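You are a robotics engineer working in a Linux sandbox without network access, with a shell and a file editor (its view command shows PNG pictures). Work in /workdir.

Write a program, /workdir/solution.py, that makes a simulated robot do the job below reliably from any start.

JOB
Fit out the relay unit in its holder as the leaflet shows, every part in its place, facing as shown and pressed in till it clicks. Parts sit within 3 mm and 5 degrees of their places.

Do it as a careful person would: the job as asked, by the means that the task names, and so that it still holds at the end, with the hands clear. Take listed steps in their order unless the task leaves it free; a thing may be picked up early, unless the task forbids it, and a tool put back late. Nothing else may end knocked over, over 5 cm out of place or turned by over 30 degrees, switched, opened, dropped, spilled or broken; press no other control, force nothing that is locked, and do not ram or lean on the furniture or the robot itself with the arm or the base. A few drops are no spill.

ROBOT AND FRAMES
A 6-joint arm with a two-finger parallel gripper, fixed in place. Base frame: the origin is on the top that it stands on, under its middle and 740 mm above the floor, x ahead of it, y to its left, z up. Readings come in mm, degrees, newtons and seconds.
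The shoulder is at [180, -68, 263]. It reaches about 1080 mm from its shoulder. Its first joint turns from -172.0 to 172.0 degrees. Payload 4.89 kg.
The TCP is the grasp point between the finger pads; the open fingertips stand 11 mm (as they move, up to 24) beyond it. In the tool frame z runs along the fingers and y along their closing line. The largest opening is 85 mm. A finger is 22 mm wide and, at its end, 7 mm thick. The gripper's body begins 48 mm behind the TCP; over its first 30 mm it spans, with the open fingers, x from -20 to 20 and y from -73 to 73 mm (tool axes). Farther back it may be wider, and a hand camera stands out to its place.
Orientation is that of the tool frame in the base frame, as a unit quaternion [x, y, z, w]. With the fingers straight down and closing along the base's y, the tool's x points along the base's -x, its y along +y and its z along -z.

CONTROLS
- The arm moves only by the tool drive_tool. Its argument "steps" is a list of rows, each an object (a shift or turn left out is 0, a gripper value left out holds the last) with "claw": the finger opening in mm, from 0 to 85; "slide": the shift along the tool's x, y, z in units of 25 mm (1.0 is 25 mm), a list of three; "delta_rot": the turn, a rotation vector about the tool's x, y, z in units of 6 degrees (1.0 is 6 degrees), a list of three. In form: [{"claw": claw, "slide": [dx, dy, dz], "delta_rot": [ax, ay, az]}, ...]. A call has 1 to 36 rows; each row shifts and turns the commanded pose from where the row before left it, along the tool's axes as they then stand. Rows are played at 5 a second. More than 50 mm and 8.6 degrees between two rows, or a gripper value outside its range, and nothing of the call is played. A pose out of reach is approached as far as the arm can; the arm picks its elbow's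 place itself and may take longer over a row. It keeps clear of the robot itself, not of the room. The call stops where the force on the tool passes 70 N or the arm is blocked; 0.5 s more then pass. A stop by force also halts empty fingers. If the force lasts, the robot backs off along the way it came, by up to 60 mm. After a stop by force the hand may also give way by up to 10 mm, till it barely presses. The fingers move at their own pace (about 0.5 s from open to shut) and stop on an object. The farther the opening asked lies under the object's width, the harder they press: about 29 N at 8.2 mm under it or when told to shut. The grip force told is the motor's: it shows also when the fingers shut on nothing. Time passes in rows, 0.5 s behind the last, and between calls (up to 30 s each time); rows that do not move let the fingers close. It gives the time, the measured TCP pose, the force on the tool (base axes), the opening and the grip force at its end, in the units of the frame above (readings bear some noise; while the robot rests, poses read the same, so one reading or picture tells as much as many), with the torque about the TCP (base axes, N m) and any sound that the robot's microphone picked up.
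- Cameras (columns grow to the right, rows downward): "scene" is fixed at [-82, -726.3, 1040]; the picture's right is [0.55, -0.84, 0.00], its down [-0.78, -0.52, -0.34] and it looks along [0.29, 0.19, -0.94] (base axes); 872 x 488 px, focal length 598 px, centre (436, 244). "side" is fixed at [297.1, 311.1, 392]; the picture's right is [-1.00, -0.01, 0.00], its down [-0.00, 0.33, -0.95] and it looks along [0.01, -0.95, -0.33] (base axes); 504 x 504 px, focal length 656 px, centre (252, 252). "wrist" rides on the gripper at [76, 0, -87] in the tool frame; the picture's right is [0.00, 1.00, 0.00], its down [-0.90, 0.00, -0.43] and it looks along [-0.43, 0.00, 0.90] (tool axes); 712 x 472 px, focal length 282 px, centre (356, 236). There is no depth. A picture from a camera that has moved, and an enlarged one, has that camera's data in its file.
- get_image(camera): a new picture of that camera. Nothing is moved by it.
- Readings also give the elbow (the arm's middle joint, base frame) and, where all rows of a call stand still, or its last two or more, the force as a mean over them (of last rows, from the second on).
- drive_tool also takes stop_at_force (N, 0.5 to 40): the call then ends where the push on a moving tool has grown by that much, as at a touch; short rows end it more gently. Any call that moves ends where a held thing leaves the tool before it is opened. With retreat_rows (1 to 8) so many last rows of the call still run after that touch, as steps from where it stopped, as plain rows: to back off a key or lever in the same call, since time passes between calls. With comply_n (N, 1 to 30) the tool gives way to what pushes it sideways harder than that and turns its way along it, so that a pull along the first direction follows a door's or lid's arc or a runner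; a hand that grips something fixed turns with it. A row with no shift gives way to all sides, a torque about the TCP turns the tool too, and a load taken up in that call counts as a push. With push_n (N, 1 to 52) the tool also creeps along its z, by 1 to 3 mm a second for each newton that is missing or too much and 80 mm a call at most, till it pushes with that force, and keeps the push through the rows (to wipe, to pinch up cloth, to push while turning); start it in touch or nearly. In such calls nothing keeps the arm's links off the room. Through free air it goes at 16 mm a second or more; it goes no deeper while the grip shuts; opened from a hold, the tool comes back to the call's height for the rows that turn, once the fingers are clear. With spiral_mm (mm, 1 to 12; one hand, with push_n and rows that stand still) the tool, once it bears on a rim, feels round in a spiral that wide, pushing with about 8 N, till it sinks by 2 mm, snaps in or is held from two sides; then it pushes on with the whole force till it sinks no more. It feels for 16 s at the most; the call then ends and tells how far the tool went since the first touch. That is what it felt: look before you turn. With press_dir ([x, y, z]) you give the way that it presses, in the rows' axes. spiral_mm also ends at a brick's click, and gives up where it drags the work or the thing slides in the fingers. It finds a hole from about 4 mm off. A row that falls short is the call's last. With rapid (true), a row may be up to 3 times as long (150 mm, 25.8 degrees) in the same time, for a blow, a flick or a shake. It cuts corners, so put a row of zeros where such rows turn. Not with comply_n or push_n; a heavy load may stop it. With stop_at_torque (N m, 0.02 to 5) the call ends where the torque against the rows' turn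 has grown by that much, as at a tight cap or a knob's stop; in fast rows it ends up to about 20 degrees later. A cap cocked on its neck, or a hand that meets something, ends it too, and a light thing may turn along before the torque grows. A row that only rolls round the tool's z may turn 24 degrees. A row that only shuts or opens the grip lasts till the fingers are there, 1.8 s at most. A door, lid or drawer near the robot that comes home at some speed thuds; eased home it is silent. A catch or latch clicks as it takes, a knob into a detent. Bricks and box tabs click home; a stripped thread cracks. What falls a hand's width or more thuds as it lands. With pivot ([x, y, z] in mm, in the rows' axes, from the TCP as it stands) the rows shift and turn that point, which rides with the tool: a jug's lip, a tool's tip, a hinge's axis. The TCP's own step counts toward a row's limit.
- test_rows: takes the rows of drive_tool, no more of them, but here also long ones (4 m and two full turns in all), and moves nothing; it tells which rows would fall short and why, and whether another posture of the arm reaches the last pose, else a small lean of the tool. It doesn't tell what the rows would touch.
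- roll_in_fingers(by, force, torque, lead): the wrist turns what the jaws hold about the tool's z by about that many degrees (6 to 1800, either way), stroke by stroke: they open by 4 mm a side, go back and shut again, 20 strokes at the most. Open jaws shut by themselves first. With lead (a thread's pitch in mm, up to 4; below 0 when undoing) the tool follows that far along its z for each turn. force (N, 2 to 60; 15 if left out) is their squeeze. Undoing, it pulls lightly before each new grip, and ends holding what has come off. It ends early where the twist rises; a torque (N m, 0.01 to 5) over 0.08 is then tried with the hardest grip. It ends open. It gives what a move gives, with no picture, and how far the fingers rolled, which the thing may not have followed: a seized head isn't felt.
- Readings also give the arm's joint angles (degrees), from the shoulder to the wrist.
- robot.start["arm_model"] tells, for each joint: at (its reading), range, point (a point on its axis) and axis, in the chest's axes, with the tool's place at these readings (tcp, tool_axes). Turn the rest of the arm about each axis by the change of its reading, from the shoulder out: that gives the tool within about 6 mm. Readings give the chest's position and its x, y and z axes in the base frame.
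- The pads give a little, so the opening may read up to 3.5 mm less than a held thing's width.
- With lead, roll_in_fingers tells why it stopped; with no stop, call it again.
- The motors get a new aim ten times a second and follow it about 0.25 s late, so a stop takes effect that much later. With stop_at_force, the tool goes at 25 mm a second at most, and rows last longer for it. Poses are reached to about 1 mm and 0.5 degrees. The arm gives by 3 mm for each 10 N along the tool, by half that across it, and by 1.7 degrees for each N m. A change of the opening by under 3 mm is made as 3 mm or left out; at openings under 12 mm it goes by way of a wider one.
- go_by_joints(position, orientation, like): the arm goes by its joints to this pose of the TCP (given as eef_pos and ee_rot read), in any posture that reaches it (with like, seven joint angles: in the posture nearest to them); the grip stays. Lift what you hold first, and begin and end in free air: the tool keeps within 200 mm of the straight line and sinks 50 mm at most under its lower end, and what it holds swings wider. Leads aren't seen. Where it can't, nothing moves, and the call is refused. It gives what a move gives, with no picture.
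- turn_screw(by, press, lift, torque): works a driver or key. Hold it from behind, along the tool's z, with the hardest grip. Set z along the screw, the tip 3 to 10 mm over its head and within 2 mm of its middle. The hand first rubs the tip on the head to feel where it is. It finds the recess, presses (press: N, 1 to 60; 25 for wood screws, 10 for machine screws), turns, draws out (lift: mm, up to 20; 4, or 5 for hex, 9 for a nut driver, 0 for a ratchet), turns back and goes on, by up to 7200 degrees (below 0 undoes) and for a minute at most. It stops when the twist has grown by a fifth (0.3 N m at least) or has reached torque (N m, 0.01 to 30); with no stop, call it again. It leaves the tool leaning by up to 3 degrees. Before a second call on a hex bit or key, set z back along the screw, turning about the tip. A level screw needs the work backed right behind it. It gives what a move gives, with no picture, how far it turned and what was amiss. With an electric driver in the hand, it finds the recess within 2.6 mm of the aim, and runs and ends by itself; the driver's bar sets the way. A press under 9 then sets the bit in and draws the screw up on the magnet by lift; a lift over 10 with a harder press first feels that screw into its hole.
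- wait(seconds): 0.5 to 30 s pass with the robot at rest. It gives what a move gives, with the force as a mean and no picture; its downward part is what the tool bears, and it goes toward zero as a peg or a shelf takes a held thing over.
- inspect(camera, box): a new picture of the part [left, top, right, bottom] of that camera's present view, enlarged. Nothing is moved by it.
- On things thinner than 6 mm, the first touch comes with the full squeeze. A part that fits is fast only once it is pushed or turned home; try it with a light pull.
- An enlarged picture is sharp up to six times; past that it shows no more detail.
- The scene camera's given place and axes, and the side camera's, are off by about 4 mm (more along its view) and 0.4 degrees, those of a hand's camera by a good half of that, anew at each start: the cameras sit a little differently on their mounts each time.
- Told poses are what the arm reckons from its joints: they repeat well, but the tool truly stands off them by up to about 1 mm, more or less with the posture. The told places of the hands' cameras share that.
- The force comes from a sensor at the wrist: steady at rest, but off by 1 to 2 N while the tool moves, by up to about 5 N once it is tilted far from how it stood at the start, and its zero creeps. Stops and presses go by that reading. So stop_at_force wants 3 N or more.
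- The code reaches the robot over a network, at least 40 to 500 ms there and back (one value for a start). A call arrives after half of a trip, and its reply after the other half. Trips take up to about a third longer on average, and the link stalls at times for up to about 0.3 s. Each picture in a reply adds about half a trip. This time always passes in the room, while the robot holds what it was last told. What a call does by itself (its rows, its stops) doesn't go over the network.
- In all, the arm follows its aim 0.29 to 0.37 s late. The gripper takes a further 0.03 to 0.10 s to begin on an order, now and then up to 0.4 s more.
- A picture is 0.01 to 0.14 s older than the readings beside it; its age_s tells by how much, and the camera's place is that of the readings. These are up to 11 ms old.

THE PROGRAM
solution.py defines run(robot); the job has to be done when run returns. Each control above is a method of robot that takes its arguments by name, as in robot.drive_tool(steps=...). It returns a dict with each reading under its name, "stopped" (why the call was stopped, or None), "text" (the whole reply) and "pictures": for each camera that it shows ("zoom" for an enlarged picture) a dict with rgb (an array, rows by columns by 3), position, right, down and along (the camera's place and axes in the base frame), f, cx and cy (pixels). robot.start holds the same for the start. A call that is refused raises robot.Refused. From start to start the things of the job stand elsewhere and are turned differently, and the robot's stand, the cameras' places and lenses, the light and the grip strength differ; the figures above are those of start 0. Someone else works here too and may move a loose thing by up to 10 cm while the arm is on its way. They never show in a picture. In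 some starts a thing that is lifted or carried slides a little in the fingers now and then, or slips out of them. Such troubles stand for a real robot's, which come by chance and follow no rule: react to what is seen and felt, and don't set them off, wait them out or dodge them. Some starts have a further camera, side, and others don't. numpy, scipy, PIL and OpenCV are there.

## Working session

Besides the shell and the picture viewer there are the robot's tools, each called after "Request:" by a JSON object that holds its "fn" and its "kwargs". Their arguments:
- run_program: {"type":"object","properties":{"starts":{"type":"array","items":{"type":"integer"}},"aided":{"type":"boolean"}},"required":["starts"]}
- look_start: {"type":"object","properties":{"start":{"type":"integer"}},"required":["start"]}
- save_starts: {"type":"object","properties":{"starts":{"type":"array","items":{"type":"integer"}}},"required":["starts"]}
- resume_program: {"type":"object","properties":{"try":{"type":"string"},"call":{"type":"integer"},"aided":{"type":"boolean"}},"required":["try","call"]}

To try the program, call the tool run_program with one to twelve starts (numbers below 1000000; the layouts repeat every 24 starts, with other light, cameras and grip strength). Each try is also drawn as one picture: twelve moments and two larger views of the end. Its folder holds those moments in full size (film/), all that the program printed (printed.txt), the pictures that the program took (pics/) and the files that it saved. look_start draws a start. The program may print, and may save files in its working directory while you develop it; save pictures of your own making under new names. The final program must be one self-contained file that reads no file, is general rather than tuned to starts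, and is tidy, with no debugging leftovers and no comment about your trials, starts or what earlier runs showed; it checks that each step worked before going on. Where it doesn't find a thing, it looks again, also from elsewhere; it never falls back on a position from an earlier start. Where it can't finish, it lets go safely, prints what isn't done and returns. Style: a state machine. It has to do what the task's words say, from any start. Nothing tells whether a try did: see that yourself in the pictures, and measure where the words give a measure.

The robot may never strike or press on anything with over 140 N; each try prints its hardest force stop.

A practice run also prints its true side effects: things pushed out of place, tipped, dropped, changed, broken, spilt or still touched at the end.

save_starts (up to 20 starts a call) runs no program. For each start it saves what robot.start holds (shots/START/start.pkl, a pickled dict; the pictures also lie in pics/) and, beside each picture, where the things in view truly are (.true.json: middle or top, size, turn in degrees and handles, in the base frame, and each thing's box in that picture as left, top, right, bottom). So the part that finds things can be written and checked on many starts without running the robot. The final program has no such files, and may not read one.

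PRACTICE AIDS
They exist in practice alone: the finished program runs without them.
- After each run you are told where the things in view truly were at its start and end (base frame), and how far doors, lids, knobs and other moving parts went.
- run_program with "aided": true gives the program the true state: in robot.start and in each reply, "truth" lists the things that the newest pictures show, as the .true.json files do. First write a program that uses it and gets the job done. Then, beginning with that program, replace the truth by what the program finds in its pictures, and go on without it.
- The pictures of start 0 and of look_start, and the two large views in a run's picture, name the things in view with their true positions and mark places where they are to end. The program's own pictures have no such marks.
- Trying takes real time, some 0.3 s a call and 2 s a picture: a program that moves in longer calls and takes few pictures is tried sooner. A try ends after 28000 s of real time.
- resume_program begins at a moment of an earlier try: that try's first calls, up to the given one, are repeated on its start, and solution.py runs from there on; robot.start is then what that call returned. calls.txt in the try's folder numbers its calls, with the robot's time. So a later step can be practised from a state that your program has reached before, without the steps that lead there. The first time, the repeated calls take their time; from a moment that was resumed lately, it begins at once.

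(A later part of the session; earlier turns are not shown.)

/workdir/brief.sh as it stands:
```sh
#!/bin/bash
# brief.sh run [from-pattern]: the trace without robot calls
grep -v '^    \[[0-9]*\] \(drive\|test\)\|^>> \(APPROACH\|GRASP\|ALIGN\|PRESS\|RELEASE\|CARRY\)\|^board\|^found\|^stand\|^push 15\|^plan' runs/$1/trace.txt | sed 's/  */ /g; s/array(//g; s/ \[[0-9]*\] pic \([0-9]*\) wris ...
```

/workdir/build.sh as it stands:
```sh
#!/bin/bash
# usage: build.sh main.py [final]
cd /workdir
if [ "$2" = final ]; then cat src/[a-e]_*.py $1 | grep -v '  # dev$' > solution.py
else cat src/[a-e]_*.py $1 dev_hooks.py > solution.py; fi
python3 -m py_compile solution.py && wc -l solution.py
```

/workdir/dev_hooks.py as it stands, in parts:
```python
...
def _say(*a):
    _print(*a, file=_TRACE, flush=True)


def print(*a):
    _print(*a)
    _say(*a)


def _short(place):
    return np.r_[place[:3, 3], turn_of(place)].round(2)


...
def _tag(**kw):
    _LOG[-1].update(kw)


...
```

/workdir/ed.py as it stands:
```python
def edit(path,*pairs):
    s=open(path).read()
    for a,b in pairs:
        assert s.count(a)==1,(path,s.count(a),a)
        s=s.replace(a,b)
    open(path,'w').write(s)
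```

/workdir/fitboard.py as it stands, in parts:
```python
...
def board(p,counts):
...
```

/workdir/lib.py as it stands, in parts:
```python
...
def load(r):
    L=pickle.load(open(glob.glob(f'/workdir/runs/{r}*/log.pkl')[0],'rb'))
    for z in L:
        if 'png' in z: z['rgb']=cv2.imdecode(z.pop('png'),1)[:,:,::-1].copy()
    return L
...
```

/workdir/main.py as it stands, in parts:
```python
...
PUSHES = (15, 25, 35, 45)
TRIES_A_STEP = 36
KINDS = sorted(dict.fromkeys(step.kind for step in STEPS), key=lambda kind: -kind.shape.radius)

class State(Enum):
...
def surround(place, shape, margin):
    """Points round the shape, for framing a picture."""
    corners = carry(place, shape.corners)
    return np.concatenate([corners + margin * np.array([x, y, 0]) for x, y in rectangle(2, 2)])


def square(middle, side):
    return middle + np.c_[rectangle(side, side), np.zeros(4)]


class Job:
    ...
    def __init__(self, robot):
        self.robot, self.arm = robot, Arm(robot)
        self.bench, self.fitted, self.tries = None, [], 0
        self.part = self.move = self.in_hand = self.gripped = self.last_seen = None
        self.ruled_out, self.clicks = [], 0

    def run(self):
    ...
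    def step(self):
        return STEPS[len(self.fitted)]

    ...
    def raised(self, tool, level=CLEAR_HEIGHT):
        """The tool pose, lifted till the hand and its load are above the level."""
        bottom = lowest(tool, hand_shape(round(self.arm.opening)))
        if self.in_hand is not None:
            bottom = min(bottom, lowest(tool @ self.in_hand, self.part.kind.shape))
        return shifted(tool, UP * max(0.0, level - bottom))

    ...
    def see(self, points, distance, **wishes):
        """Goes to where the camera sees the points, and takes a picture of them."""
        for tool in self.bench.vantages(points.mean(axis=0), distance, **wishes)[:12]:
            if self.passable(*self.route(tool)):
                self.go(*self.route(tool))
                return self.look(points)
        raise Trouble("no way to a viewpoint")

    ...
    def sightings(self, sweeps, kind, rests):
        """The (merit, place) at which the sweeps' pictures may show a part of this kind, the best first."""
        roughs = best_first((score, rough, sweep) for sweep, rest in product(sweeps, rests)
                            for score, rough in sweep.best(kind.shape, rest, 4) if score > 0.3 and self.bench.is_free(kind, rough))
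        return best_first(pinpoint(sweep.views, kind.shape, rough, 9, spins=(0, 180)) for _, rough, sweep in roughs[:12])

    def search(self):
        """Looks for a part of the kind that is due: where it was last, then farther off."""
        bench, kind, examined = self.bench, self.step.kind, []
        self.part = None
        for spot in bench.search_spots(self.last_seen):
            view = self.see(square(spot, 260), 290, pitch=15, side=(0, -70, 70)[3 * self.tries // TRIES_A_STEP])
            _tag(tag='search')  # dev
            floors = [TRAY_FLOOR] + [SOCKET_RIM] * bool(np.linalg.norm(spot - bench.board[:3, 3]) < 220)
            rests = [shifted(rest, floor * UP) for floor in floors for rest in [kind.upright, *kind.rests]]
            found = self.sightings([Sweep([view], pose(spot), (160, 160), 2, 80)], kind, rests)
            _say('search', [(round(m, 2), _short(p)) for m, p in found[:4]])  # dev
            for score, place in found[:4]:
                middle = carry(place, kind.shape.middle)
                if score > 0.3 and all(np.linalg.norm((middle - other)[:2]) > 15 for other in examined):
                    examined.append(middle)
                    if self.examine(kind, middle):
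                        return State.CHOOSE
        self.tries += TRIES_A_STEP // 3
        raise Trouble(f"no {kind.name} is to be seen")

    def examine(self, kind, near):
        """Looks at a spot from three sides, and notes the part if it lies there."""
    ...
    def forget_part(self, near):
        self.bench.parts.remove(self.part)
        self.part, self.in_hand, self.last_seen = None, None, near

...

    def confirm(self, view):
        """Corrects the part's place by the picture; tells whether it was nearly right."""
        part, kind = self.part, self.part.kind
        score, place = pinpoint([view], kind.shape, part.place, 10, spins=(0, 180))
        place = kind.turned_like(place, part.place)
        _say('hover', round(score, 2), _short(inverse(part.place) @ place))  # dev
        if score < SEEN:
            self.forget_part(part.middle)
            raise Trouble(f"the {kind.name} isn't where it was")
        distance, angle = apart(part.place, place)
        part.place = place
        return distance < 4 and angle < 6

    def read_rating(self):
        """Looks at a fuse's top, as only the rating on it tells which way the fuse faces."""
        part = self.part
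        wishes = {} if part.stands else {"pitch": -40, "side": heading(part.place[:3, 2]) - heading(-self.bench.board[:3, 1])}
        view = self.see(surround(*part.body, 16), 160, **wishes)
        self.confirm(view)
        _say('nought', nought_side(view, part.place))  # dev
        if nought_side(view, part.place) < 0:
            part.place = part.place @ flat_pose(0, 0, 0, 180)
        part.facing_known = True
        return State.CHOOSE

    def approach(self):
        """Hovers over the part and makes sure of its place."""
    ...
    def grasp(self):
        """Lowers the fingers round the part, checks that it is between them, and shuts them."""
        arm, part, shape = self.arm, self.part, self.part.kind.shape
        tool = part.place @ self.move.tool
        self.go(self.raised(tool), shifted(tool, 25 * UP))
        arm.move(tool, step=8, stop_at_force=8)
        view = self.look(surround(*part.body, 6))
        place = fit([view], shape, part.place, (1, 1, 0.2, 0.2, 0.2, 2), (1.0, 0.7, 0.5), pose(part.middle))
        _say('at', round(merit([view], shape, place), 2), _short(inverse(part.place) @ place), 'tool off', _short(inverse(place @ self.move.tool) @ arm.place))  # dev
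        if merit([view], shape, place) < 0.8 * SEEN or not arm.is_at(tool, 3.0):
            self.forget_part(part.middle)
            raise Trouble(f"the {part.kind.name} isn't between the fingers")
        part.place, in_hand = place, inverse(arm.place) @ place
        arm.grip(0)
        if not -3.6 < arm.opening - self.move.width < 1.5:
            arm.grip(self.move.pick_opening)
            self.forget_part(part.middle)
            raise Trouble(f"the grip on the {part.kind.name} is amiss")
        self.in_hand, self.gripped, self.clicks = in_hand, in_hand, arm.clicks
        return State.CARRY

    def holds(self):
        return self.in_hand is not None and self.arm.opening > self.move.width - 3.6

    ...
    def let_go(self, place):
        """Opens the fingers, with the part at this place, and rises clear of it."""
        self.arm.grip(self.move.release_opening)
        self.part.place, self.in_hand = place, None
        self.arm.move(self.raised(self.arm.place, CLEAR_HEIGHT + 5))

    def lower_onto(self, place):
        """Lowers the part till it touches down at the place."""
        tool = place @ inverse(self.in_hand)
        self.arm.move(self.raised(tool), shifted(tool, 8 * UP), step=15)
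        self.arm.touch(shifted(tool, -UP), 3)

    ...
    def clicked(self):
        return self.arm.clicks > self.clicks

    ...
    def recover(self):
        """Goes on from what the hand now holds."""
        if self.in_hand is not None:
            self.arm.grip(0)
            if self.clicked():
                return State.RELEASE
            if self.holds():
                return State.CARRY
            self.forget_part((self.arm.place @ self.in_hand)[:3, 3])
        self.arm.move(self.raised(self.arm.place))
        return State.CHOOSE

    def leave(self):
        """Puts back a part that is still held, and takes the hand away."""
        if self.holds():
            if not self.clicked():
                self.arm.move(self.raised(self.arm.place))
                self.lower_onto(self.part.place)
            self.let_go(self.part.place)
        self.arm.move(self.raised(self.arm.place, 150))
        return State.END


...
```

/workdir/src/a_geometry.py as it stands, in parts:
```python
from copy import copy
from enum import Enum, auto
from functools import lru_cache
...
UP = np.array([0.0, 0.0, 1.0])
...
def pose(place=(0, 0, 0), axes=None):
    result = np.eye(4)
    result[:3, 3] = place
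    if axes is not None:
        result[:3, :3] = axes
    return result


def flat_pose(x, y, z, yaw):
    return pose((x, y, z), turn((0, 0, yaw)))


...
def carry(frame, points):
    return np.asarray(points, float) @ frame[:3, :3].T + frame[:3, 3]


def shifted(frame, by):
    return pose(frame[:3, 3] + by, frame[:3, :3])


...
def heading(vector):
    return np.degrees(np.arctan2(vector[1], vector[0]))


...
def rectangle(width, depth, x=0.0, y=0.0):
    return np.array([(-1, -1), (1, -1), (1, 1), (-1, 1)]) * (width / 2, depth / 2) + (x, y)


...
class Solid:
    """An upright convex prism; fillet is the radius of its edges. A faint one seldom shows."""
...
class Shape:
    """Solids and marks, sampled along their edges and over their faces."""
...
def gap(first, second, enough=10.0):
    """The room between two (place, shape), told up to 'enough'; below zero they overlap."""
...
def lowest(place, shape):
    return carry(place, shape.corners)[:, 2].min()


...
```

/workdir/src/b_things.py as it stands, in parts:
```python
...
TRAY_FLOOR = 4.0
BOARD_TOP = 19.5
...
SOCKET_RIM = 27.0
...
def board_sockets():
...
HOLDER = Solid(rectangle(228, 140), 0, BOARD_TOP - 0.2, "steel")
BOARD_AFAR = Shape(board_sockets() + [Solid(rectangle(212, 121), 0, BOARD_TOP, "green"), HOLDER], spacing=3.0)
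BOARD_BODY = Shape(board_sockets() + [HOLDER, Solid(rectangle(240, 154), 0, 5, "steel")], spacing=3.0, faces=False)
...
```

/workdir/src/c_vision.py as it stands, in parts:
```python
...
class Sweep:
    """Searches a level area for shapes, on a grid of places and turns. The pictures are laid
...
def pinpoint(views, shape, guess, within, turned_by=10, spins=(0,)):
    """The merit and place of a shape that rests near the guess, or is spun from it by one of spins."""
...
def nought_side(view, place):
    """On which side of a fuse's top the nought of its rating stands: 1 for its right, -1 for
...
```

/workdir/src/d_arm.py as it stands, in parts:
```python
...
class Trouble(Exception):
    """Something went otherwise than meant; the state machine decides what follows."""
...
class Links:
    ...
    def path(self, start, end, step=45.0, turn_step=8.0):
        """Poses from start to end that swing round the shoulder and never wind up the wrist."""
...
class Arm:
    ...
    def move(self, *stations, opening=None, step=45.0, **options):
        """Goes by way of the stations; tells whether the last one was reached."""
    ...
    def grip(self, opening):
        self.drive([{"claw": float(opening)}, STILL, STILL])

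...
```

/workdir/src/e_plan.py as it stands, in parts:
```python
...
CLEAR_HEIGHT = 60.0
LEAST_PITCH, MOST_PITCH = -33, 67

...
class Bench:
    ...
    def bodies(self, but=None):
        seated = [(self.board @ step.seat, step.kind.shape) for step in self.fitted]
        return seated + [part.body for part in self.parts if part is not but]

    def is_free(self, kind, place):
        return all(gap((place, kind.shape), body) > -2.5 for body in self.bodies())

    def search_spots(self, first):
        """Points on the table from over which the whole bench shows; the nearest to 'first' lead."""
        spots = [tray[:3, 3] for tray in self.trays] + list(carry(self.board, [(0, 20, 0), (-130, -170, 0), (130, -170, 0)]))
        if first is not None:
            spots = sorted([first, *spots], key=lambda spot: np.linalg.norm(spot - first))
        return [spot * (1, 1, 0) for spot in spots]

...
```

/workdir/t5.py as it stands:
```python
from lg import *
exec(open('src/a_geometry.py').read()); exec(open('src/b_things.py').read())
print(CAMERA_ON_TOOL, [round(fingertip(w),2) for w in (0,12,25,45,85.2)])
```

```bash
cd /workdir && ls runs | tail -5 && ./brief.sh 022_start3 150 | grep -v '^held\|^touch\|^push\|^seated\|^clutter' | head -230
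```

```text
020_start21
021_start1
021_start2
022_start3
022_start4
>> FIND_UNIT F1
 [1] pic 0 scene f537 (1.4s)
#1 #2 leaflet [ 72. 182. 0. 0. 0. -3.82]
>> MEASURE F1
#3 #4 #5 #6 #7 >> SURVEY F1
#8 #9 >> CHOOSE F1
>> READ_RATING F1
#10 hover 0.88 [-0.08 -0.13 0.15 -0.12 -0.08 -0.28]
nought 1
>> CHOOSE F1
grasp yellow fuse [ 165.37 -903.25 7.4 -0.11 0.09 -76.68] pitch -5 -5 yaw -77 w 5.4 z [-1.86 0. 34.01] last True goal up [-0. -0. 1.]
#11 hover 0.92 [ 0.18 -0.19 -0.02 0.21 -0.04 0.04]
#12 at 0.9 [ 0.02 -0.03 -0.06 -0. -0.01 0.01] tool off [ 0.27 0.07 0.01 -0.22 -0.03 0.25]
MISHAP [ 204.53 -625.47 75.66 -7.56 -9.6 -76.29] -11.18838524638706
Trouble in CARRY: the yellow fuse slipped from the fingers
>> RECOVER F1
>> CHOOSE F1
>> SEARCH F1
#13 search [(0.64, [ 225.35, -697.48, 6.58, -41.25, -101.3 , 101.31])), (0.64, [ 225.35, -697.48, 6.58, 85.08, -34.65, -34.62])), (0.64, [ 225.37, -69
#14 #15 #16 close 0.9 [ 225.6 -698.98 2.64 86.37 -33.53 -36.07] [-0.03 1. -0.01] -0.584687070882854
>> CHOOSE F1
>> READ_RATING F1
#17 hover 0.9 [ 0.2 0.42 -0.36 0.36 -1. 0.16]
nought -1
>> CHOOSE F1
>> FIND_ROOM F1
#18 clutter 0.43611407
>> CHOOSE F1
grasp yellow fuse [ 225.7 -698.57 2.23 86.21 -32.74 -35.24] pitch 0 0 yaw 47 w 19.0 z [ 0. 23.85 12.75] last False goal up [-0. 1. -0.]
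#19 hover 0.87 [-0.11 0.15 0.27 0.05 -0.94 0.07]
#20 at 0.62 [ 0.15 -0.01 0.01 -0.02 0.29 0.04] tool off [-0.4 0.14 -0.29 -0. -0.27 -0.09]
Trouble in GRASP: the grip on the yellow fuse is amiss
>> RECOVER F1
>> CHOOSE F1
>> SEARCH F1
#21 search [(0.91, [ 222.89, -696.21, 6.36, 81.37, -45.48, -45.6 ])), (0.9, [ 222.91, -696.24, 6.37, -51.41, -91.62, 91.66])), (0.9, [ 222.91, -696.24
#22 #23 #24 close 0.81 [ 222.63 -696.59 3.07 -50.67 -92.51 91.75] [ 0.01 -1. -0. ] 0.21768817108390737
>> CHOOSE F1
>> READ_RATING F1
#25 hover 0.95 [-0.12 0.66 -0.26 0.28 -0.46 0.05]
nought -1
>> CHOOSE F1
grasp yellow fuse [ 222.92 -696.55 2.4 81.85 -44.45 -45.03] pitch 60 -30 yaw -147 w 19.0 z [ 0. 20.45 30.17] last True goal up [-0. -0. 1.]
#26 hover 0.97 [ 0.13 -0.03 0.19 0.03 -0.45 -0. ]
#27 at 0.8 [-0.02 -0.01 -0.01 0.01 0.01 0.01] tool off [ 0.4 0.34 0.74 -0.15 0.29 0.15]
#28 held 0.99 [0.1 0.4 0. ] [-0.2 0.9 -0.5]
#29 held 0.99 [0.1 0.4 0.1] [-0.2 1.2 -0.5]
#30 seated 0.94 [ 0.07 -0.08 -0.36 0.5 0.1 0.16]
>> CHOOSE F2
>> READ_RATING F2
#31 hover 0.83 [-0.19 0.18 -0.01 -0.27 0.15 -0.09]
nought 1
>> CHOOSE F2
grasp red fuse [ 153.93 -854.71 6.86 -0.28 0.24 -76.79] pitch 0 0 yaw -77 w 5.4 z [-0. 0. 33.34] last True goal up [-0. -0. 1.]
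#32 hover 0.9 [ 0.22 -0.22 0.18 0.61 -0.03 0.34]
#33 at 0.87 [ 0.12 0.22 -0.04 -0.03 0.01 -0.21] tool off [ 0.17 -0.51 0.31 -0.17 -0.12 -0.22]
MISHAP [ 256.38 -609.46 65.81 0.69 0.49 -77.14] 0.7570132765942077
Trouble in CARRY: the red fuse slipped from the fingers
>> RECOVER F2
>> CHOOSE F2
>> SEARCH F2
#34 search [(0.88, [ 250.46, -606.79, 29.48, -73.21, 62.79, -62.8 ])), (0.88, [ 250.46, -606.79, 29.48, 64.92, 75.69, 75.66])), (0.88, [ 250.47, -606.
#35 #36 #37 close 0.72 [ 250.25 -606.62 22.08 63.41 75.19 75.22] [-0.02 1. 0.02] 19.30070254035607
>> CHOOSE F2
>> READ_RATING F2
#38 hover 0.84 [ 0.17 0.18 0.08 0.01 -0.96 0.18]
nought 1
>> CHOOSE F2
>> DRAG F2
drag [ 259.72 -605.21 49. 0. 180. 0. ] 0 [18. 0. 0.]
>> SEARCH F2
#39 search [(0.83, [ 259.54, -608.66, 29.33, 65.26, 75.34, 75.25])), (0.83, [ 259.54, -608.66, 29.33, 65.26, 75.34, 75.25])), (0.83, [ 259.55, -608.67
#40 #41 #42 close 0.76 [ 259.1 -608.71 22.67 -74.36 63.94 -63.68] [ 0.02 -1. -0.02] 19.40888940729521
>> CHOOSE F2
>> READ_RATING F2
#43 hover 0.78 [ 0.04 0.49 -0.14 0.26 -0.27 0.03]
nought 1
>> CHOOSE F2
grasp red fuse [ 258.96 -608.78 22.19 -74.25 63.58 -63.57] pitch 1 0 yaw 8 w 19.0 z [ 0. -23.85 24.75] last False goal up [-0. -1. -0.]
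#44 hover 0.9 [ 0.24 -0.15 0.03 0.04 0.27 0.03]
#45 at 0.88 [-0.35 -0.14 0.17 0.01 0.16 0.02] tool off [ 0.43 -0.16 -0.71 0.24 0.32 0.17]
>> SET_DOWN F2
#46 held 1.0 [-0.1 -0.2 0.3] [-0.1 -1.1 -0.1]
down [-0.21 0.53 0.03 -0.04 0.09 0.25]
>> CHOOSE F2
grasp red fuse [ 96.4 -543.6 2.89 -41.74 100.87 -100.86] pitch 65 -25 yaw -45 w 19.0 z [ 0. -18.52 31.17] last True goal up [-0. -0. 1.]
#47 hover 0.79 [ 0.18 0.24 -0.32 0.03 -0.13 -0.01]
#48 at 0.78 [-0.16 0.1 0.16 0.03 0.33 -0.01] tool off [ 3.08 -0.04 -1.56 0.25 0.02 -0.33]
Trouble in GRASP: the red fuse isn't between the fingers
>> RECOVER F2
>> CHOOSE F2
>> SEARCH F2
#49 search [(0.88, [ 96.08, -543.1 , 6.36, 85.33, 34.22, 34.05])), (0.88, [ 96.08, -543.1 , 6.35, -40.85, 101.85, -101.66])), (0.88, [ 96.11, -543.08,
#50 #51 #52 close 0.87 [ 95.95 -543.43 3.14 88.21 36.83 33.89] [-0.01 1. -0.06] -0.8481621980852743
>> CHOOSE F2
>> READ_RATING F2
#53 hover 0.77 [ 0.14 -1.7 24.79 -172.87 -1.25 0.2 ]
nought 0
>> CHOOSE F2
grasp red fuse [ 113.39 -561.13 3.25 43.39 -104.4 -98.57] pitch -3 0 yaw -45 w 19.0 z [ 0. 24.6 9.75] last False goal up [-0. 1. -0.]
#54 hover 0.89 [ 0.16 1.29 24.64 173.19 1.16 -0.13]
>> CHOOSE F2
grasp red fuse [ 95.91 -543.73 3.05 -43.42 104.26 -98.59] pitch 63 -30 yaw -45 w 19.0 z [ 0. -20.82 30.81] last True goal up [-0. -0. 1.]
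#55 hover 0.91 [-0.27 -0.17 0.08 0.01 -0.09 0. ]
#56 at 0.75 [-0.06 0.11 -0.01 -0. 0.06 0.01] tool off [ 0.06 0.09 -0.12 -0.06 -0.38 0.06]
#57 held 0.97 [-0.3 0.2 0.4] [-0.1 -3.7 -0.2]
#58 held 0.96 [-0.1 0.2 0.2] [-0.1 -1.1 -0.3]
#59 seated 0.93 [ 0.18 0.18 -0.25 -0.01 0.07 0.08]
>> CHOOSE B1
grasp buzzer [ 328.98 -879.59 3.43 0.06 0.12 -90.33] pitch -5 -5 yaw -90 w 23.0 z [-1.81 0. 32.83] last True goal up [-0. -0. 1.]
#60 hover 0.9 [ 0.6 0.15 0.39 0.03 -0.09 0.14]
#61 at 0.85 [ 0.35 0.16 0.19 0.01 -0.11 0.88] tool off [-0.26 -0.69 0.16 -0.05 -0.2 1.26]
MISHAP [ 301.22 -868.59 63.54 -5.49 -5.36 -89.13] -6.770660190249512
Trouble in CARRY: the buzzer slipped from the fingers
>> RECOVER B1
>> CHOOSE B1
>> SEARCH B1
#62 search [(0.5, [ 317.75, -993.94, 15.19, -89.34, 13.55, -14.31])), (0.5, [ 317.87, -994.03, 15.17, 18.34, 118.28, 118.29])), (0.5, [ 317.81, -994.0
#63 #64 #65 close 0.63 [ 318.13 -995.59 11.46 -69.98 60.34 38.66] [-0.91 -0.41 -0. ] -0.013254466260571363
>> CHOOSE B1
grasp buzzer [ 318.13 -995.59 11.46 -90.62 4.38 -20.74] pitch -30 60 yaw -106 w 23.0 z [ 0. -23.07 25.44] last True goal up [-0. -0. 1.]
#66 hover 0.74 [-0.05 -0.02 0.06 0.17 0.35 0. ]
#67 at 0.58 [ 0.23 -0.09 -0.11 0.1 -0.25 0. ] tool off [ 0.34 -0.06 -0.46 0.02 -0.04 0.49]
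#68 held 0.8 [-0.7 0.1 0.4] [-0.1 -0.4 0.5]
#69 held 0.93 [-0.3 0.2 0.2] [-0.3 0.5 0.1]
#70 seated 0.86 [ 0.38 -0.47 4.53 3.99 0.74 0.12]
>> TAMP B1
tamp 15 1.4322060322017052
tamp 25 0.632206032201708
>> CHOOSE U2
grasp heat sink [ 309.48 -797.34 4.01 0.49 -0.57 -65.17] pitch 0 0 yaw -65 w 24.0 z [-0. 0. 31.84] last True goal up [ 0. -0. 1.]
#71 hover 0.86 [ 0.3 0.31 -0.12 -0.14 -0.16 0.72]
#72 at 0.86 [-0.11 0.13 -0.12 -0.11 0.08 0.03] tool off [-0.42 0.07 0.19 -0.13 -0.2 -0.09]
MISHAP [ 310.02 -675.33 79.82 5.25 7.39 -64.17] 8.941190705442544
Trouble in CARRY: the heat sink slipped from the fingers
>> RECOVER U2
>> CHOOSE U2
>> SEARCH U2
#73 search [(0.53, [ 332.6 , -649.45, 18.84, 69.51, 69.23, -69.41])), (0.52, [ 310.75, -627.39, 30.3 , 127.01, -126.82, -0.83])), (0.41, [ 311.12, -63
#74 #75 #76 close 0.31 [ 335.83 -670.75 17.98 -91.74 73.94 38.35] [-0.85 -0.33 -0.41] -9.41225734595195
#77 #78 #79 close 0.24 [ 309.74 -627.79 27.87 -121.04 -124.65 -29.54] [ 0.28 0.19 -0.94] -3.2523908802415775
#80 search [(0.43, [ 310.56, -628.21, 30.17, -126.81, 127.36, -0.09])), (0.33, [ 309.61, -620.28, 52.94, -127.51, -126.78, 0.07])), (0.23, [ 348.93, -
#81 search [(0.4, [ 174.47, -850.91, 19.08, 120.8 , 14.08, -120.81])), (0.4, [ 174.48, -850.9 , 19.08, 10.47, -89.59, 9.55])), (0.36, [ 158.83, -853.6
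#82 #83 #84 close 0.26 [ 156.45 -864.34 5.97 -84.54 39.16 62.06] [-0.9 -0.43 0.05] -12.422906314266687
#85 #86 #87 close 0.28 [ 179.5 -905.19 6.82 5.53 -84.82 14.87] [ 0.99 -0.09 0.09] -8.61993815836903
#88 search [(0.31, [ 203.23, -615. , 4.03, 0.18, 0.08, -178.76])), (0.31, [ 203.23, -615. , 4.03, 0.18, 0.08, -178.76])), (0.29, [ 203.07, -529.53, 4.
#89 #90 #91 close 0.28 [ 208.25 -609.58 -3.84 7.95 6.7 -178.91] [-0.09 -0.07 0.99] -5.668602024763532
#92 search [(0.3, [ 198.67, -465.18, 4. , 0.08, 0.17, -179.76])), (0.3, [ 198.67, -465.18, 4. , 0.08, 0.17, -179.76])), (0.28, [ 195.97, -462.85, 26.8
#93 #94 #95 close 0.29 [ 207.92 -458.13 -0.46 -64.04 -60.36 -70.33] [ 0.99 -0.06 0.15] -15.1197551050433
#96 search [(0.2, [ 309.51, -424.87, 4.08, -0.14, -0.11, -91.9 ])), (0.2, [ 309.51, -424.87, 4.08, -0.14, -0.11, -91.9 ])), (0.18, [ 310.89, -435.26, 
Trouble in SEARCH: no heat sink is to be seen
>> SURVEY U2
#97 #98 >> CHOOSE U2
>> SEARCH U2
#99 search [(0.46, [ 310.73, -626.06, 30.26, 127.12, 127.4 , -0.24])), (0.34, [ 331.3 , -649.25, 19.41, 71.12, -69.65, 69.32])), (0.33, [ 349.88, -663
#100 #101 #102 close 0.25 [ 309.68 -627.64 27.84 -122.05 -125.14 -27.74] [ 0.25 0.19 -0.95] -3.0557873390127916
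#103 #104 #105 close 0.27 [ 335.47 -673.45 17.73 -89.83 72.51 39.22] [-0.87 -0.33 -0.37] -8.962254510751752
#106 search [(0.4, [ 308.35, -567.24, 53.32, 179.94, 0.02, -0.17])), (0.32, [ 308.46, -476.24, 53.35, -1.97, 179.83, -0.16])), (0.3, [ 226.63, -609.08
#107 #108 #109 close 0.19 [ 327.98 -584.13 32.98 -54.91 -84.77 -86.5 ] [0.92 0.4 0.03] 14.682928479036683
#110 #111 #112 close 0.23 [ 328.26 -443.09 14.77 96.55 79.31 -29.6 ] [-0.76 0.36 -0.54] -15.015157865971261
#113 #114 #115 close 0.26 [ 227.27 -610.48 21.68 131.23 -4.19 -119.51] [-0.99 0.06 -0.09] 3.604588487205522
#116 search [(0.3, [ 157.2 , -848.93, 30.24, 143.13, -109.12, -0.15])), (0.28, [ 171.38, -845.82, 18.92, 10.84, -89.43, 10.41])), (0.27, [ 152.13, -83
#117 search [(0.33, [ 204.45, -673.21, 16.17, -90.2 , -2.31, 2.03])), (0.32, [ 203.92, -673.27, 16.12, 0.99, -127.25, -126.75])), (0.28, [ 202.92, -61
#118 #119 #120 close 0.29 [ 221.68 -661.16 8.32 -3.14 -81.7 2.92] [ 0.99 -0.07 0.14] -6.499478963418918
#121 search [(0.32, [ 202.65, -474.24, 4.18, -0.71, -0.15, 178.78])), (0.32, [ 202.65, -474.24, 4.18, -0.71, -0.15, 178.78])), (0.32, [ 194.1 , -449.1
#122 #123 #124 close 0.24 [ 212. -479.96 -9.55 -3.91 -5.85 -1.07] [ 0.1 -0.07 0.99] -11.4864887866106
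#125 #126 #127 close 0.29 [ 208.65 -452.73 8.57 -67.05 -60.59 -66.92] [ 0.99 -0.11 0.11] -6.920120415466352
#128 search [(0.3, [ 406.9 , -288.52, 30.29, 176.18, 35.65, -0.04])), (0.21, [ 220.99, -439.02, 18.85, -69.28, 69.08, 69.55])), (0.2, [ 354.32, -141.4
#129 #130 #131 close 0.25 [ 427.65 -303.41 -3.58 -52.57 -83.92 -55.21] [ 0.99 0.08 -0.07] -21.1162882858407
Trouble in SEARCH: no heat sink is to be seen
>> SURVEY U2
#132 #133 >> CHOOSE U2
>> SEARCH U2
#134 search [(0.68, [ 418.55, -786.49, 15.16, -16.96, 118.25, -119. ])), (0.67, [ 418.48, -786.43, 15.22, 89.1 , 12.92, 12.78])), (0.41, [ 422.73, -80
#135 #136 #137 close 0.77 [ 419.64 -788.41 11.87 -16.87 117.54 -119.01] [-0. -1. 0.01] -0.16754205675985112
>> CHOOSE U2
grasp heat sink [ 419.64 -788.41 11.87 -16.87 117.54 -119.01] pitch 0 0 yaw 17 w 26.2 z [ 0. -17.56 13.1 ] last False goal up [-0. -1. -0.]
#138 hover 0.83 [-0.06 0.28 -0.29 -0.28 0.23 -0.05]
#139 at 0.84 [-0.4 0.02 0.25 -0.08 -0.01 0.03] tool off [ 0.5 -0.53 0.23 0.04 0.09 0.24]
>> SET_DOWN U2
#140 held 0.92 [ 0. -0.3 0.2] [ 0.3 -0.7 0.1]
down [0.15 0.57 0.25 0.09 0.08 0.11]
>> CHOOSE U2
grasp heat sink [ 93.86 -541.06 12.24 -41.74 100.87 -100.86] pitch 60 -30 yaw -45 w 30.0 z [ 0. -11.34 35.24] last True goal up [ 0. -0. 1.]
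#141 hover 0.51 [ 0.46 -0.3 1.09 -0.22 0.4 0.04]
#142 at 0.41 [-0.02 0.27 -0.02 -0.08 0.02 0. ] tool off [ 0.11 0.52 -0.46 -0.09 -0.1 0.08]
#143 held 0.91 [-0. 0.7 -0. ] [-0.6 0.3 0.2]
#144 held 0.93 [0.1 0.7 0.1] [-0.6 0.8 0.2]
#145 seated 0.92 [ 0.22 -0.5 0.15 0.55 -0.06 -0.06]
>> CHOOSE X1
grasp terminal block [ 205.11 -821.55 3.56 0.23 0.25 -68.91] pitch 0 0 yaw -69 w 14.9 z [-0. 0. 32.79] last True goal up [ 0. -0. 1.]
#146 hover 0.95 [ 0.72 0.1 0.03 -0.06 -0.05 0.29]
#147 at 0.91 [ 0.41 -0.05 0.15 -0.02 -0.01 0.12] tool off [ 0.13 0.39 0.01 -0.22 0.08 0.24]
MISHAP [ 225.19 -635.07 69.45 -6.92 -10.08 -68.21] -11.72145316350891
Trouble in CARRY: the terminal block slipped from the fingers
>> RECOVER X1
>> CHOOSE X1
>> SEARCH X1
#148 search [(0.74, [ 227.88, -471.09, 27.67, -126.44, 127.9 , -0.34])), (0.73, [ 227.85, -528.95, 27.78, -126.4 , 127.86, -0.46])), (0.68, [ 228.31, 
#149 #150 #151 close 0.56 [ 228.18 -474.68 34.65 -125.89 -126.42 -4.24] [ 0.05 0.01 -1. ] 10.164443829251685
>> CHOOSE X1
grasp terminal block [ 226.06 -909.38 3.68 0.04 -0.07 -82.69] pitch -5 -5 yaw -83 w 14.9 z [-2.37 0. 42.14] last True goal up [ 0. -0. 1.]
#152 hover 0.95 [ 0.69 0.07 -0.09 -0.1 -0.02 0.05]
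#153 at 0.92 [ 0.33 -0.05 0.12 -0.04 -0.05 -0.02] tool off [ 0.25 -0.25 0.14 -0.12 -0.39 0.02]
#154 held 0.85 [ 0.1 -0.1 -0.1] [0.8 0.4 0.2]
#155 held 0.83 [-0.2 -0.1 0.7] [ 0.4 -1.1 0.1]
#156 seated 0.92 [-0.78 -0.02 0.8 -0.08 -0.45 -0.05]
>> CHOOSE X2
>> DRAG X2
Trouble in DRAG: no way to get at the terminal block
>> RECOVER X2
>> CHOOSE X2
>> SEARCH X2
#157 search [(0.76, [ 228.12, -529.84, 27.72, 126.39, 127.62, 0.81])), (0.75, [ 227.68, -527.13, 50.78, -128.24, 126.09, -0.35])), (0.7, [ 228.11, -51
#158 #159 #160 close 0.49 [ 228.23 -529.18 34.05 -125.33 -125.97 -4.45] [ 0.06 0.01 -1. ] 9.471579904755707
>> CHOOSE X2
>> DRAG X2
Trouble in DRAG: no way to get at the terminal block
>> RECOVER X2
>> CHOOSE X2
>> SEARCH X2
#161 search [(0.78, [ 227.89, -535.47, 19.59, -67.69, 69.69, 66.96])), (0.76, [ 227.75, -535.51, 42.55, -68.39, 69.19, 67.63])), (0.75, [ 227.74, -524
#162 #163 #164 close 0.48 [ 227.51 -530.59 26.08 127.36 127. 3.82] [ 0.03 0.03 -1. ] 1.8274987605367272
>> CHOOSE X2
>> DRAG X2
Trouble in DRAG: no way to get at the terminal block
>> LEAVE X2
Not done: terminal block at X2, supply block at X3, relay guard at rails, orange relay at K1, blue relay at K2, blue relay at K3, orange relay at K4, 
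```

```bash
cd /workdir && grep -n -B12 'grip on the yellow fuse is amiss' runs/022_start3/trace.txt | cut -c1-220; grep -n -B9 "red fuse isn't between" runs/022_start3/trace.txt | cut -c1-260; cat lib.py show.py mont.py | head -90
```

```text
111-grasp yellow fuse [ 225.7  -698.57    2.23   86.21  -32.74  -35.24] pitch 0 0 yaw 47 w 19.0 z [ 0.   23.85 12.75] last False goal up [-0.  1. -0.]
112->> APPROACH F1
113-    [63] drive_tool 8  t133.4 p[217.1, -707.2, 84.0] F[-0.2, -0.6, 0.1] op24.0/0.0  (2.6s)
114-    [64] pic 19 wrist f1497 (1.1s)
115-hover 0.87 [-0.11  0.15  0.27  0.05 -0.94  0.07]
116->> GRASP F1
117-    [65] drive_tool 4  t135.5 p[215.8, -708.6, 51.0] F[-0.2, -0.7, 0.2] op24.0/0.0  (1.6s)
118-    [66] drive_tool 5 {'stop_at_force': 8} t137.4 p[215.9, -707.4, 26.7] F[-0.3, 0.0, 0.0] op24.0/0.1  (1.7s)
119-    [67] pic 20 wrist f1703 (1.1s)
120-at 0.62 [ 0.15 -0.01  0.01 -0.02  0.29  0.04] tool off [-0.4   0.14 -0.29 -0.   -0.27 -0.09]
121-    [68] drive_tool 3  t139.1 p[216.3, -707.9, 28.8] F[1.3, 1.0, 5.5] op0.0/19.2  (1.6s)
122-    [69] drive_tool 3  t141.1 p[216.3, -707.9, 28.9] F[0.2, -0.5, 0.5] op24.0/0.1  (2.6s)
123:Trouble in GRASP: the grip on the yellow fuse is amiss
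298->> APPROACH F2
299-    [170] drive_tool 9  t427.1 p[117.5, -565.9, 80.8] F[-0.8, 0.5, 0.2] op24.4/0.0  (3.5s)
300-    [171] pic 47 wrist f1359 (1.1s)
301-hover 0.79 [ 0.18  0.24 -0.32  0.03 -0.13 -0.01]
302->> GRASP F2
303-    [172] drive_tool 4  t429.1 p[116.8, -564.4, 45.4] F[-0.3, 0.9, 0.2] op24.4/0.0  (1.4s)
304-    [173] drive_tool 5 {'stop_at_force': 8} t431.0 p[117.1, -565.4, 24.6] F[-0.9, 0.5, 0.2] op24.4/0.0 stopped in row 5: the force on the tool changed by as much as was asked; the commanded pos (1.7s)
305-    [174] pic 48 wrist f1686 (1.1s)
306-at 0.78 [-0.16  0.1   0.16  0.03  0.33 -0.01] tool off [ 3.08 -0.04 -1.56  0.25  0.02 -0.33]
307:Trouble in GRASP: the red fuse isn't between the fingers
import glob, pickle, json, time
from mont import mont
for _f in sorted(glob.glob('/workdir/src/[a-e]_*.py')): exec(compile(open(_f).read(),_f,'exec'))
np.set_printoptions(precision=2,suppress=True,linewidth=200)
def load(r):
    L=pickle.load(open(glob.glob(f'/workdir/runs/{r}*/log.pkl')[0],'rb'))
    for z in L:
        if 'png' in z: z['rgb']=cv2.imdecode(z.pop('png'),1)[:,:,::-1].copy()
    return L
def bgr(z): return np.ascontiguousarray((z['rgb'] if isinstance(z,dict) else z.rgb)[:,:,::-1])
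def draw(view,shape,place,im=None,color=(0,0,255)):
    im=bgr(view) if im is None else im
    P,n,w=view.edge_samples(shape,place)
    for (u,v),o in zip(view.project(P),w): cv2.circle(im,(int((u-.5)*16),int((v-.5)*16)),14,color if o==1 else (255,0,255),-1,cv2.LINE_AA,4)
    return im
def short(p): return np.r_[p[:3,3],turn_of(p)].round(2)
def hand_view(z,mount=None,cast=(0,0),opening=12): return View(z,mount,cast,[(Arm.tool_of(z),hand_shape(round(z.get('opening',opening))))])
def view_of(z,blockers=()): return View(z,z.get('mount'),z.get('cast',(0,0)),[(Arm.tool_of(z),hand_shape(round(z.get('opening',12)))),*blockers])
def true_places(z,name): return [t for t in (z.get('truth') or []) if t['name']==name]
# show.py run idx... : pictures with the in-hand / place estimate drawn
import sys
from lib import *
L=load(sys.argv[1]); ims=[]; lab=[]
K={s.name:s.kind for s in STEPS}
sel=sys.argv[2:]
idx=[int(a) for a in sel] if sel[0].isdigit() else [i for i,z in enumerate(L) if z.get('step') in sel]
for i in idx[:12]:
    z=L[i]; v=view_of(z); im=bgr(v)
    if z.get('step'):
        k=K[z['step']]
        if z.get('in_hand') is not None: draw(v,k.shape,Arm.tool_of(z)@z['in_hand'],im)
        elif z.get('place') is not None: draw(v,k.shape,z['place'],im)
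    ims.append(im); lab.append(f"{i} {z.get('step')} {z.get('tag','')}")
mont(ims,3 if len(ims)>4 else 2,'v/a.png',560,lab)
import sys, cv2, numpy as np
def mont(ims, cols, out=None, size=None, labels=None):
    ims=[cv2.imread(i) if isinstance(i,str) else i for i in ims]
    if size: ims=[cv2.resize(i,(size,int(i.shape[0]*size/i.shape[1])),interpolation=cv2.INTER_AREA if size<i.shape[1] else cv2.INTER_CUBIC) for i in ims]
    h=max(i.shape[0] for i in ims); w=max(i.shape[1] for i in ims)
    rows=(len(ims)+cols-1)//cols
    M=np.zeros((rows*h,cols*w,3),np.uint8)
    for k,i in enumerate(ims):
        if i.ndim==2: i=np.dstack([i]*3)
        M[k//cols*h:k//cols*h+i.shape[0],k%cols*w:k%cols*w+i.shape[1]]=i
        if labels: cv2.putText(M,str(labels[k]),(k%cols*w+4,k//cols*h+16),0,0.5,(0,255,255),1)
    if out: cv2.imwrite(out,M)
    return M
if __name__=='__main__':
    import os
    mont(sys.argv[4:],int(sys.argv[2]),sys.argv[1],int(sys.argv[3]) or None,[os.path.basename(p)[:-4] for p in sys.argv[4:]])
```

```bash
cd /workdir && python3 show.py 022_start3 73 80 81 106 116 134 20 48 53
```

```text
(no output)
```

View /workdir/v/a.png

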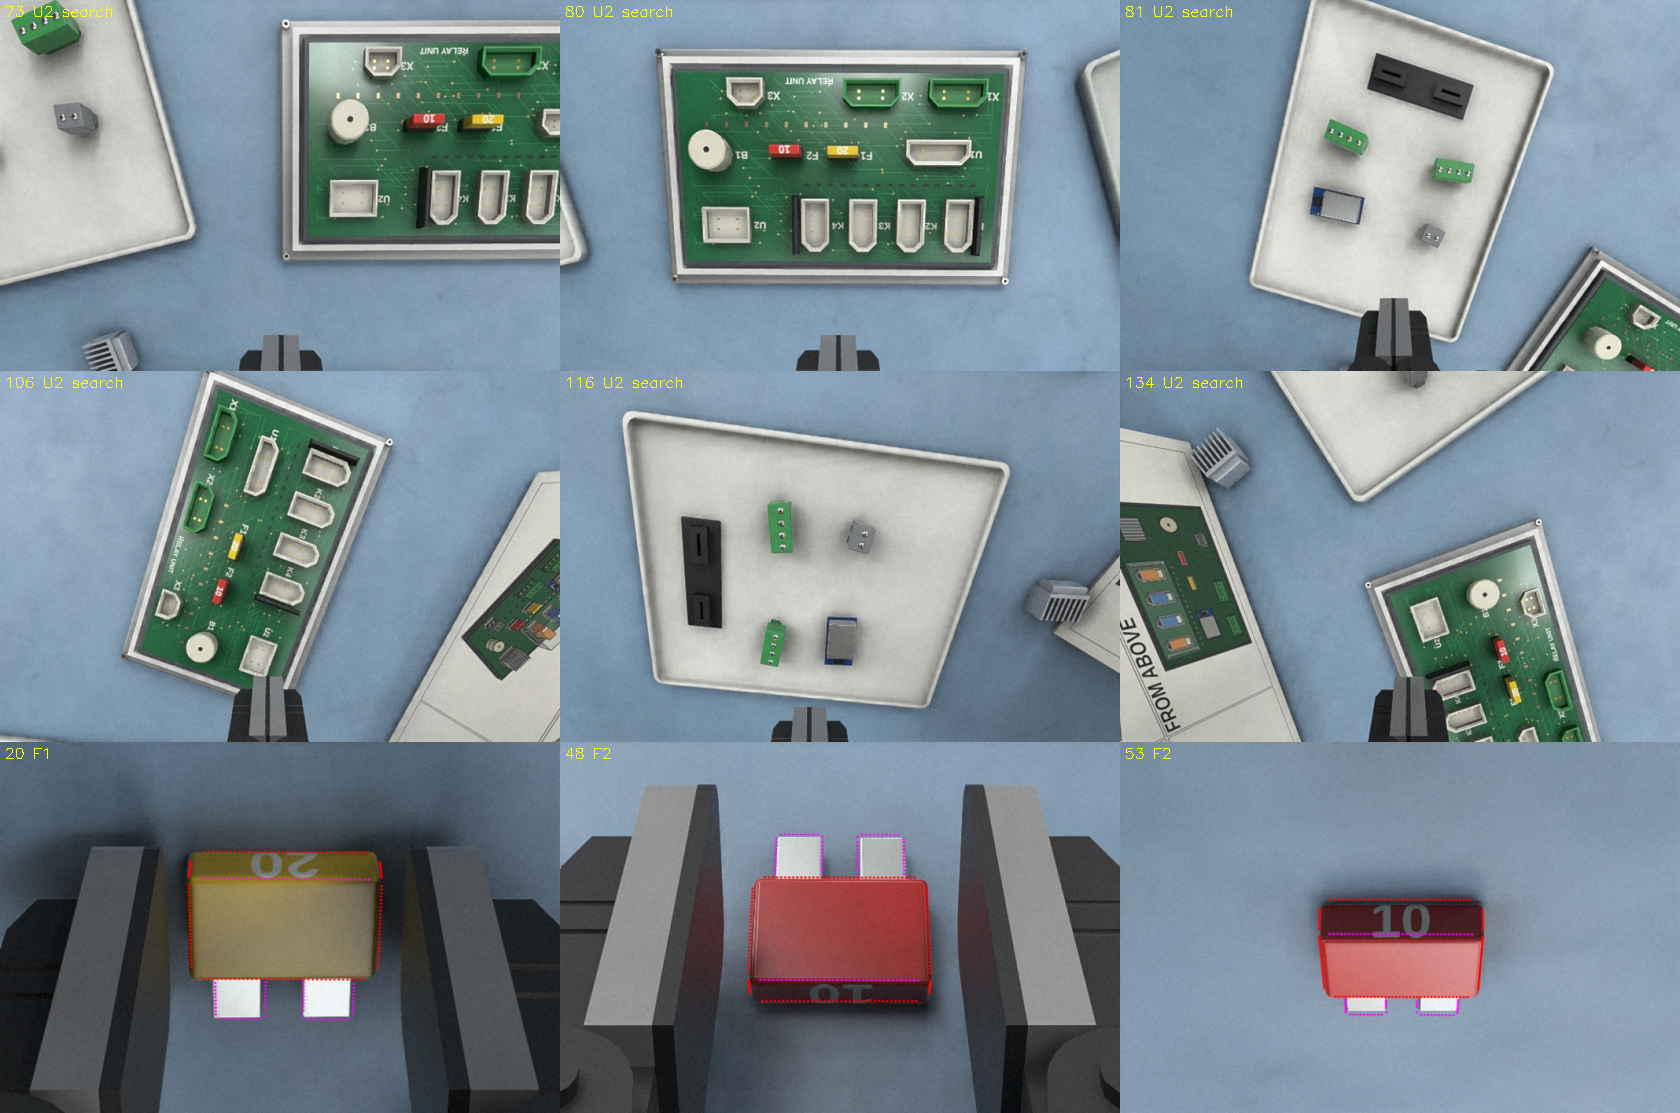

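```bash
cd /workdir && python3 - <<'E'
from ed import edit
edit('src/b_things.py',
('''BOARD_AFAR = Shape(board_sockets() + [Solid(rectangle(212, 121), 0, BOARD_TOP, "green"), HOLDER], spacing=3.0)''',
'''BOARD_SLAB = Shape([Solid(rectangle(212, 121), 0, BOARD_TOP, "green")], spacing=3.0, faces=False)
BOARD_AFAR = Shape(board_sockets() + BOARD_SLAB.solids + [HOLDER], spacing=3.0)'''))
edit('src/e_plan.py',
('LEAST_PITCH, MOST_PITCH = -33, 67','LEAST_PITCH, MOST_PITCH = -33, 64'),
('''        return all(gap((place, kind.shape), body) > -2.5 for body in self.bodies())
''','''        """Whether a part can be at this place: not sunk into the table, the board or another part."""
        gaps = (gap((place, kind.shape), body) for body in [(self.board, BOARD_SLAB), *self.bodies()])
        return lowest(place, kind.shape) > -3.5 and all(room > -2.5 for room in gaps)
'''),
('''    def search_spots(self, first):
        """Points on the table from over which the whole bench shows; the nearest to 'first' lead."""
        spots = [tray[:3, 3] for tray in self.trays] + list(carry(self.board, [(0, 20, 0), (-130, -170, 0), (130, -170, 0)]))
''','''    def search_spots(self, first, staggered):
        """Points on the table from over which the whole bench shows; the nearest to 'first' lead."""
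        columns, rows = (range(-480, 481, 240), (0, -250)) if staggered else (range(-360, 361, 240), (110, -130))
        spots = [tray[:3, 3] for tray in self.trays] + list(carry(self.board, list(product(columns, rows, [0]))))
'''))
edit('main.py',
('''        bench, kind, examined = self.bench, self.step.kind, []
        self.part = None
        for spot in bench.search_spots(self.last_seen):
            view = self.see(square(spot, 260), 290, pitch=15, side=(0, -70, 70)[3 * self.tries // TRIES_A_STEP])
            _tag(tag='search')  # dev
            floors = [TRAY_FLOOR] + [SOCKET_RIM] * bool(np.linalg.norm(spot - bench.board[:3, 3]) < 220)
            rests = [shifted(rest, floor * UP) for floor in floors for rest in [kind.upright, *kind.rests]]
            found = self.sightings([Sweep([view], pose(spot), (160, 160), 2, 80)], kind, rests)
            _say('search', [(round(m, 2), _short(p)) for m, p in found[:4]])  # dev
            for score, place in found[:4]:
                middle = carry(place, kind.shape.middle)
                if score > 0.3 and all(np.linalg.norm((middle - other)[:2]) > 15 for other in examined):
                    examined.append(middle)
                    if self.examine(kind, middle):
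                        return State.CHOOSE
        self.tries += TRIES_A_STEP // 3
        raise Trouble(f"no {kind.name} is to be seen")
''','''        kind, attempt, examined = self.step.kind, 3 * self.tries // TRIES_A_STEP, []
        self.part = None
        for spot in self.bench.search_spots(self.last_seen, attempt == 1):
            with suppress(Trouble):
                for middle in self.scan(kind, spot, (0, -70, 70)[attempt]):
                    if all(np.linalg.norm((middle - other)[:2]) > 15 for other in examined):
                        examined.append(middle)
                        if self.examine(kind, middle):
                            return State.CHOOSE
        self.tries += TRIES_A_STEP // 3
        raise Trouble(f"no {kind.name} is to be seen")

    def scan(self, kind, spot, side):
        """Looks at the bench round a spot; returns the points at which the part may lie, the likeliest first."""
        view = self.see(square(spot, 280), 290, pitch=15, side=side)
        _tag(tag='search')  # dev
        floors = [TRAY_FLOOR] + [SOCKET_RIM] * bool(np.linalg.norm(spot - self.bench.board[:3, 3]) < 260)
        rests = [shifted(rest, floor * UP) for floor in floors for rest in [kind.upright, *kind.rests]]
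        found = self.sightings([Sweep([view], pose(spot), (180, 180), 2, 80)], kind, rests)
        _say('search', [(round(m, 2), carry(p, kind.shape.middle).round()) for m, p in found if m > 0.3])  # dev
        return [carry(place, kind.shape.middle) for score, place in found if score > 0.3]
'''),
('''    def confirm(self, view):
        """Corrects the part's place by the picture; tells whether it was nearly right."""
        part, kind = self.part, self.part.kind
        score, place = pinpoint([view], kind.shape, part.place, 10, spins=(0, 180))
''','''    def confirm(self, view):
        """Corrects the part's place by the picture; tells whether it was nearly right."""
        part, kind = self.part, self.part.kind
        score, place = pinpoint([view], kind.shape, part.place, 10, spins=(0,) if kind.rack else (0, 180))
'''),
('''        wishes = {} if part.stands else {"pitch": -40, "side": heading(part.place[:3, 2]) - heading(-self.bench.board[:3, 1])}
        view = self.see(surround(*part.body, 16), 160, **wishes)
        self.confirm(view)
        _say('nought', nought_side(view, part.place))  # dev
        if nought_side(view, part.place) < 0:
            part.place = part.place @ flat_pose(0, 0, 0, 180)
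''','''        wishes = {} if part.stands else {"pitch": -40, "side": heading(part.place[:3, 2]) - heading(-self.bench.board[:3, 1])}
        views, side = [], 0
        while not side and len(views) < 3:
            views.append(self.see(surround(*part.body, 16), 160, unlike=views, **wishes))
            self.confirm(views[-1])
            side = nought_side(views[-1], part.place)
            _say('nought', side)  # dev
        if side < 0:
            part.place = part.place @ flat_pose(0, 0, 0, 180)
'''))
edit('src/a_geometry.py',('from copy import copy\n','from contextlib import suppress\nfrom copy import copy\n'))
E
grep -n 'roughs\[:12\]' main.py; ./build.sh main.py; python3 - <<'E'
import sys; sys.path.insert(0,'/workdir')
import os; os.chdir('/workdir')
from lib import *
L=load('022_start3')
for i in (148,157,161): print(L[i]['call'])
E
```

```text
187:        return best_first(pinpoint(sweep.views, kind.shape, rough, 9, spins=(0, 180)) for _, rough, sweep in roughs[:12])
1888 solution.py
524
554
566
```

```bash
cd /workdir && python3 - <<'E'
from ed import edit
edit('main.py',
('''        self.ruled_out, self.clicks = [], 0
''','''        self.ruled_out, self.clicks, self.patience = [], 0, 0
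'''),
('''        self.in_hand, self.gripped, self.clicks = in_hand, in_hand, arm.clicks
''','''        self.in_hand, self.gripped = in_hand, in_hand
        self.clicks, self.patience = arm.clicks, self.tries + TRIES_A_GRASP
'''),
('TRIES_A_STEP = 36\n','TRIES_A_STEP, TRIES_A_GRASP = 36, 3\n'),
('''        """Goes on from what the hand now holds."""
        if self.in_hand is not None:
            self.arm.grip(0)
            if self.clicked():
                return State.RELEASE
            if self.holds():
                return State.CARRY
            self.forget_part((self.arm.place @ self.in_hand)[:3, 3])
''','''        """Goes on from what the hand now holds. A part that keeps giving trouble is put back and found anew."""
        if self.in_hand is not None:
            self.arm.grip(0)
            if self.clicked():
                return State.RELEASE
            if self.holds() and self.tries < self.patience:
                return State.CARRY
            if self.holds():
                self.put_back()
            self.forget_part((self.arm.place @ self.gripped)[:3, 3])
'''),
('''    def leave(self):
        """Puts back a part that is still held, and takes the hand away."""
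        if self.holds():
            if not self.clicked():
                self.arm.move(self.raised(self.arm.place))
                self.lower_onto(self.part.place)
            self.let_go(self.part.place)
''','''    def put_back(self):
        """Lets go of the part: in its socket if it has clicked, else where it was taken from."""
        if not self.clicked():
            self.arm.move(self.raised(self.arm.place))
            self.lower_onto(self.part.place)
        self.let_go(self.part.place)

    def leave(self):
        """Empties the hand and takes it away."""
        if self.holds():
            self.put_back()
'''))
E
./build.sh main.py; cat stats.py stats2.py
```

```text
1895 solution.py
import sys,re,glob,numpy as np
for d in sorted(sum([glob.glob(f'runs/{a}*') for a in sys.argv[1:]],[])):
    step=''; out=[]
    for l in open(d+'/trace.txt'):
        if l.startswith('>>'): step=l.split()[-1]
        nums=lambda: [float(x) for x in re.findall(r'-?\d+\.?\d*',l)]
        if l.startswith('held'):
            n=nums()
            if np.abs(n[1:4]).max()>1.0 or np.abs(n[4:7]).max()>2 or n[0]<0.55: out.append(f'{step} {l.strip()}')
        if l.startswith('hover'):
            n=nums()
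            if np.abs(n[1:4]).max()>2.0 or n[0]<0.6: out.append(f'{step} {l.strip()}')
        if l.startswith('at '):
            n=nums()
            if np.abs(n[1:4]).max()>1.0 or n[0]<0.6: out.append(f'{step} {l.strip()}')
        if l.startswith('push 45') or l.startswith('push 35') or l.startswith('tamp') or 'spiral [' in l: out.append(f'{step} {l.strip()}')
    print(d); [print('   ',re.sub(' +',' ',o)) for o in out]
import sys,re,glob,numpy as np,collections
np.set_printoptions(precision=2,suppress=True,linewidth=200)
T=collections.defaultdict(lambda: collections.defaultdict(list))
for d in sorted(sum([glob.glob(f'runs/{a}*') for a in sys.argv[1:]],[])):
    step=''; last=None
    for l in open(d+'/trace.txt'):
        if l.startswith('>>'): step=l.split()[-1]
        n=[float(x) for x in re.findall(r'-?\d+\.?\d*',l)]
        if l.startswith('touch'): T[step]['touch'].append(n[:6]); last=n[:6]
        if l.startswith('push'): last=n[1:7]
        if l.startswith('seated'): T[step]['seated'].append(n[1:7]); T[step]['end'].append(last)
        if l.startswith('grasp'): T[step]['g'].append(re.findall(r'pitch (.*) z',l)[0])
for s,v in T.items():
    print(s,collections.Counter((g.split()[0],g.split()[-1]) for g in v['g']).most_common(4))
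    for k in ('touch','end','seated'):
        a=np.array(v[k]); print('   ',k,np.median(a,0),'sd',a.std(0))
```

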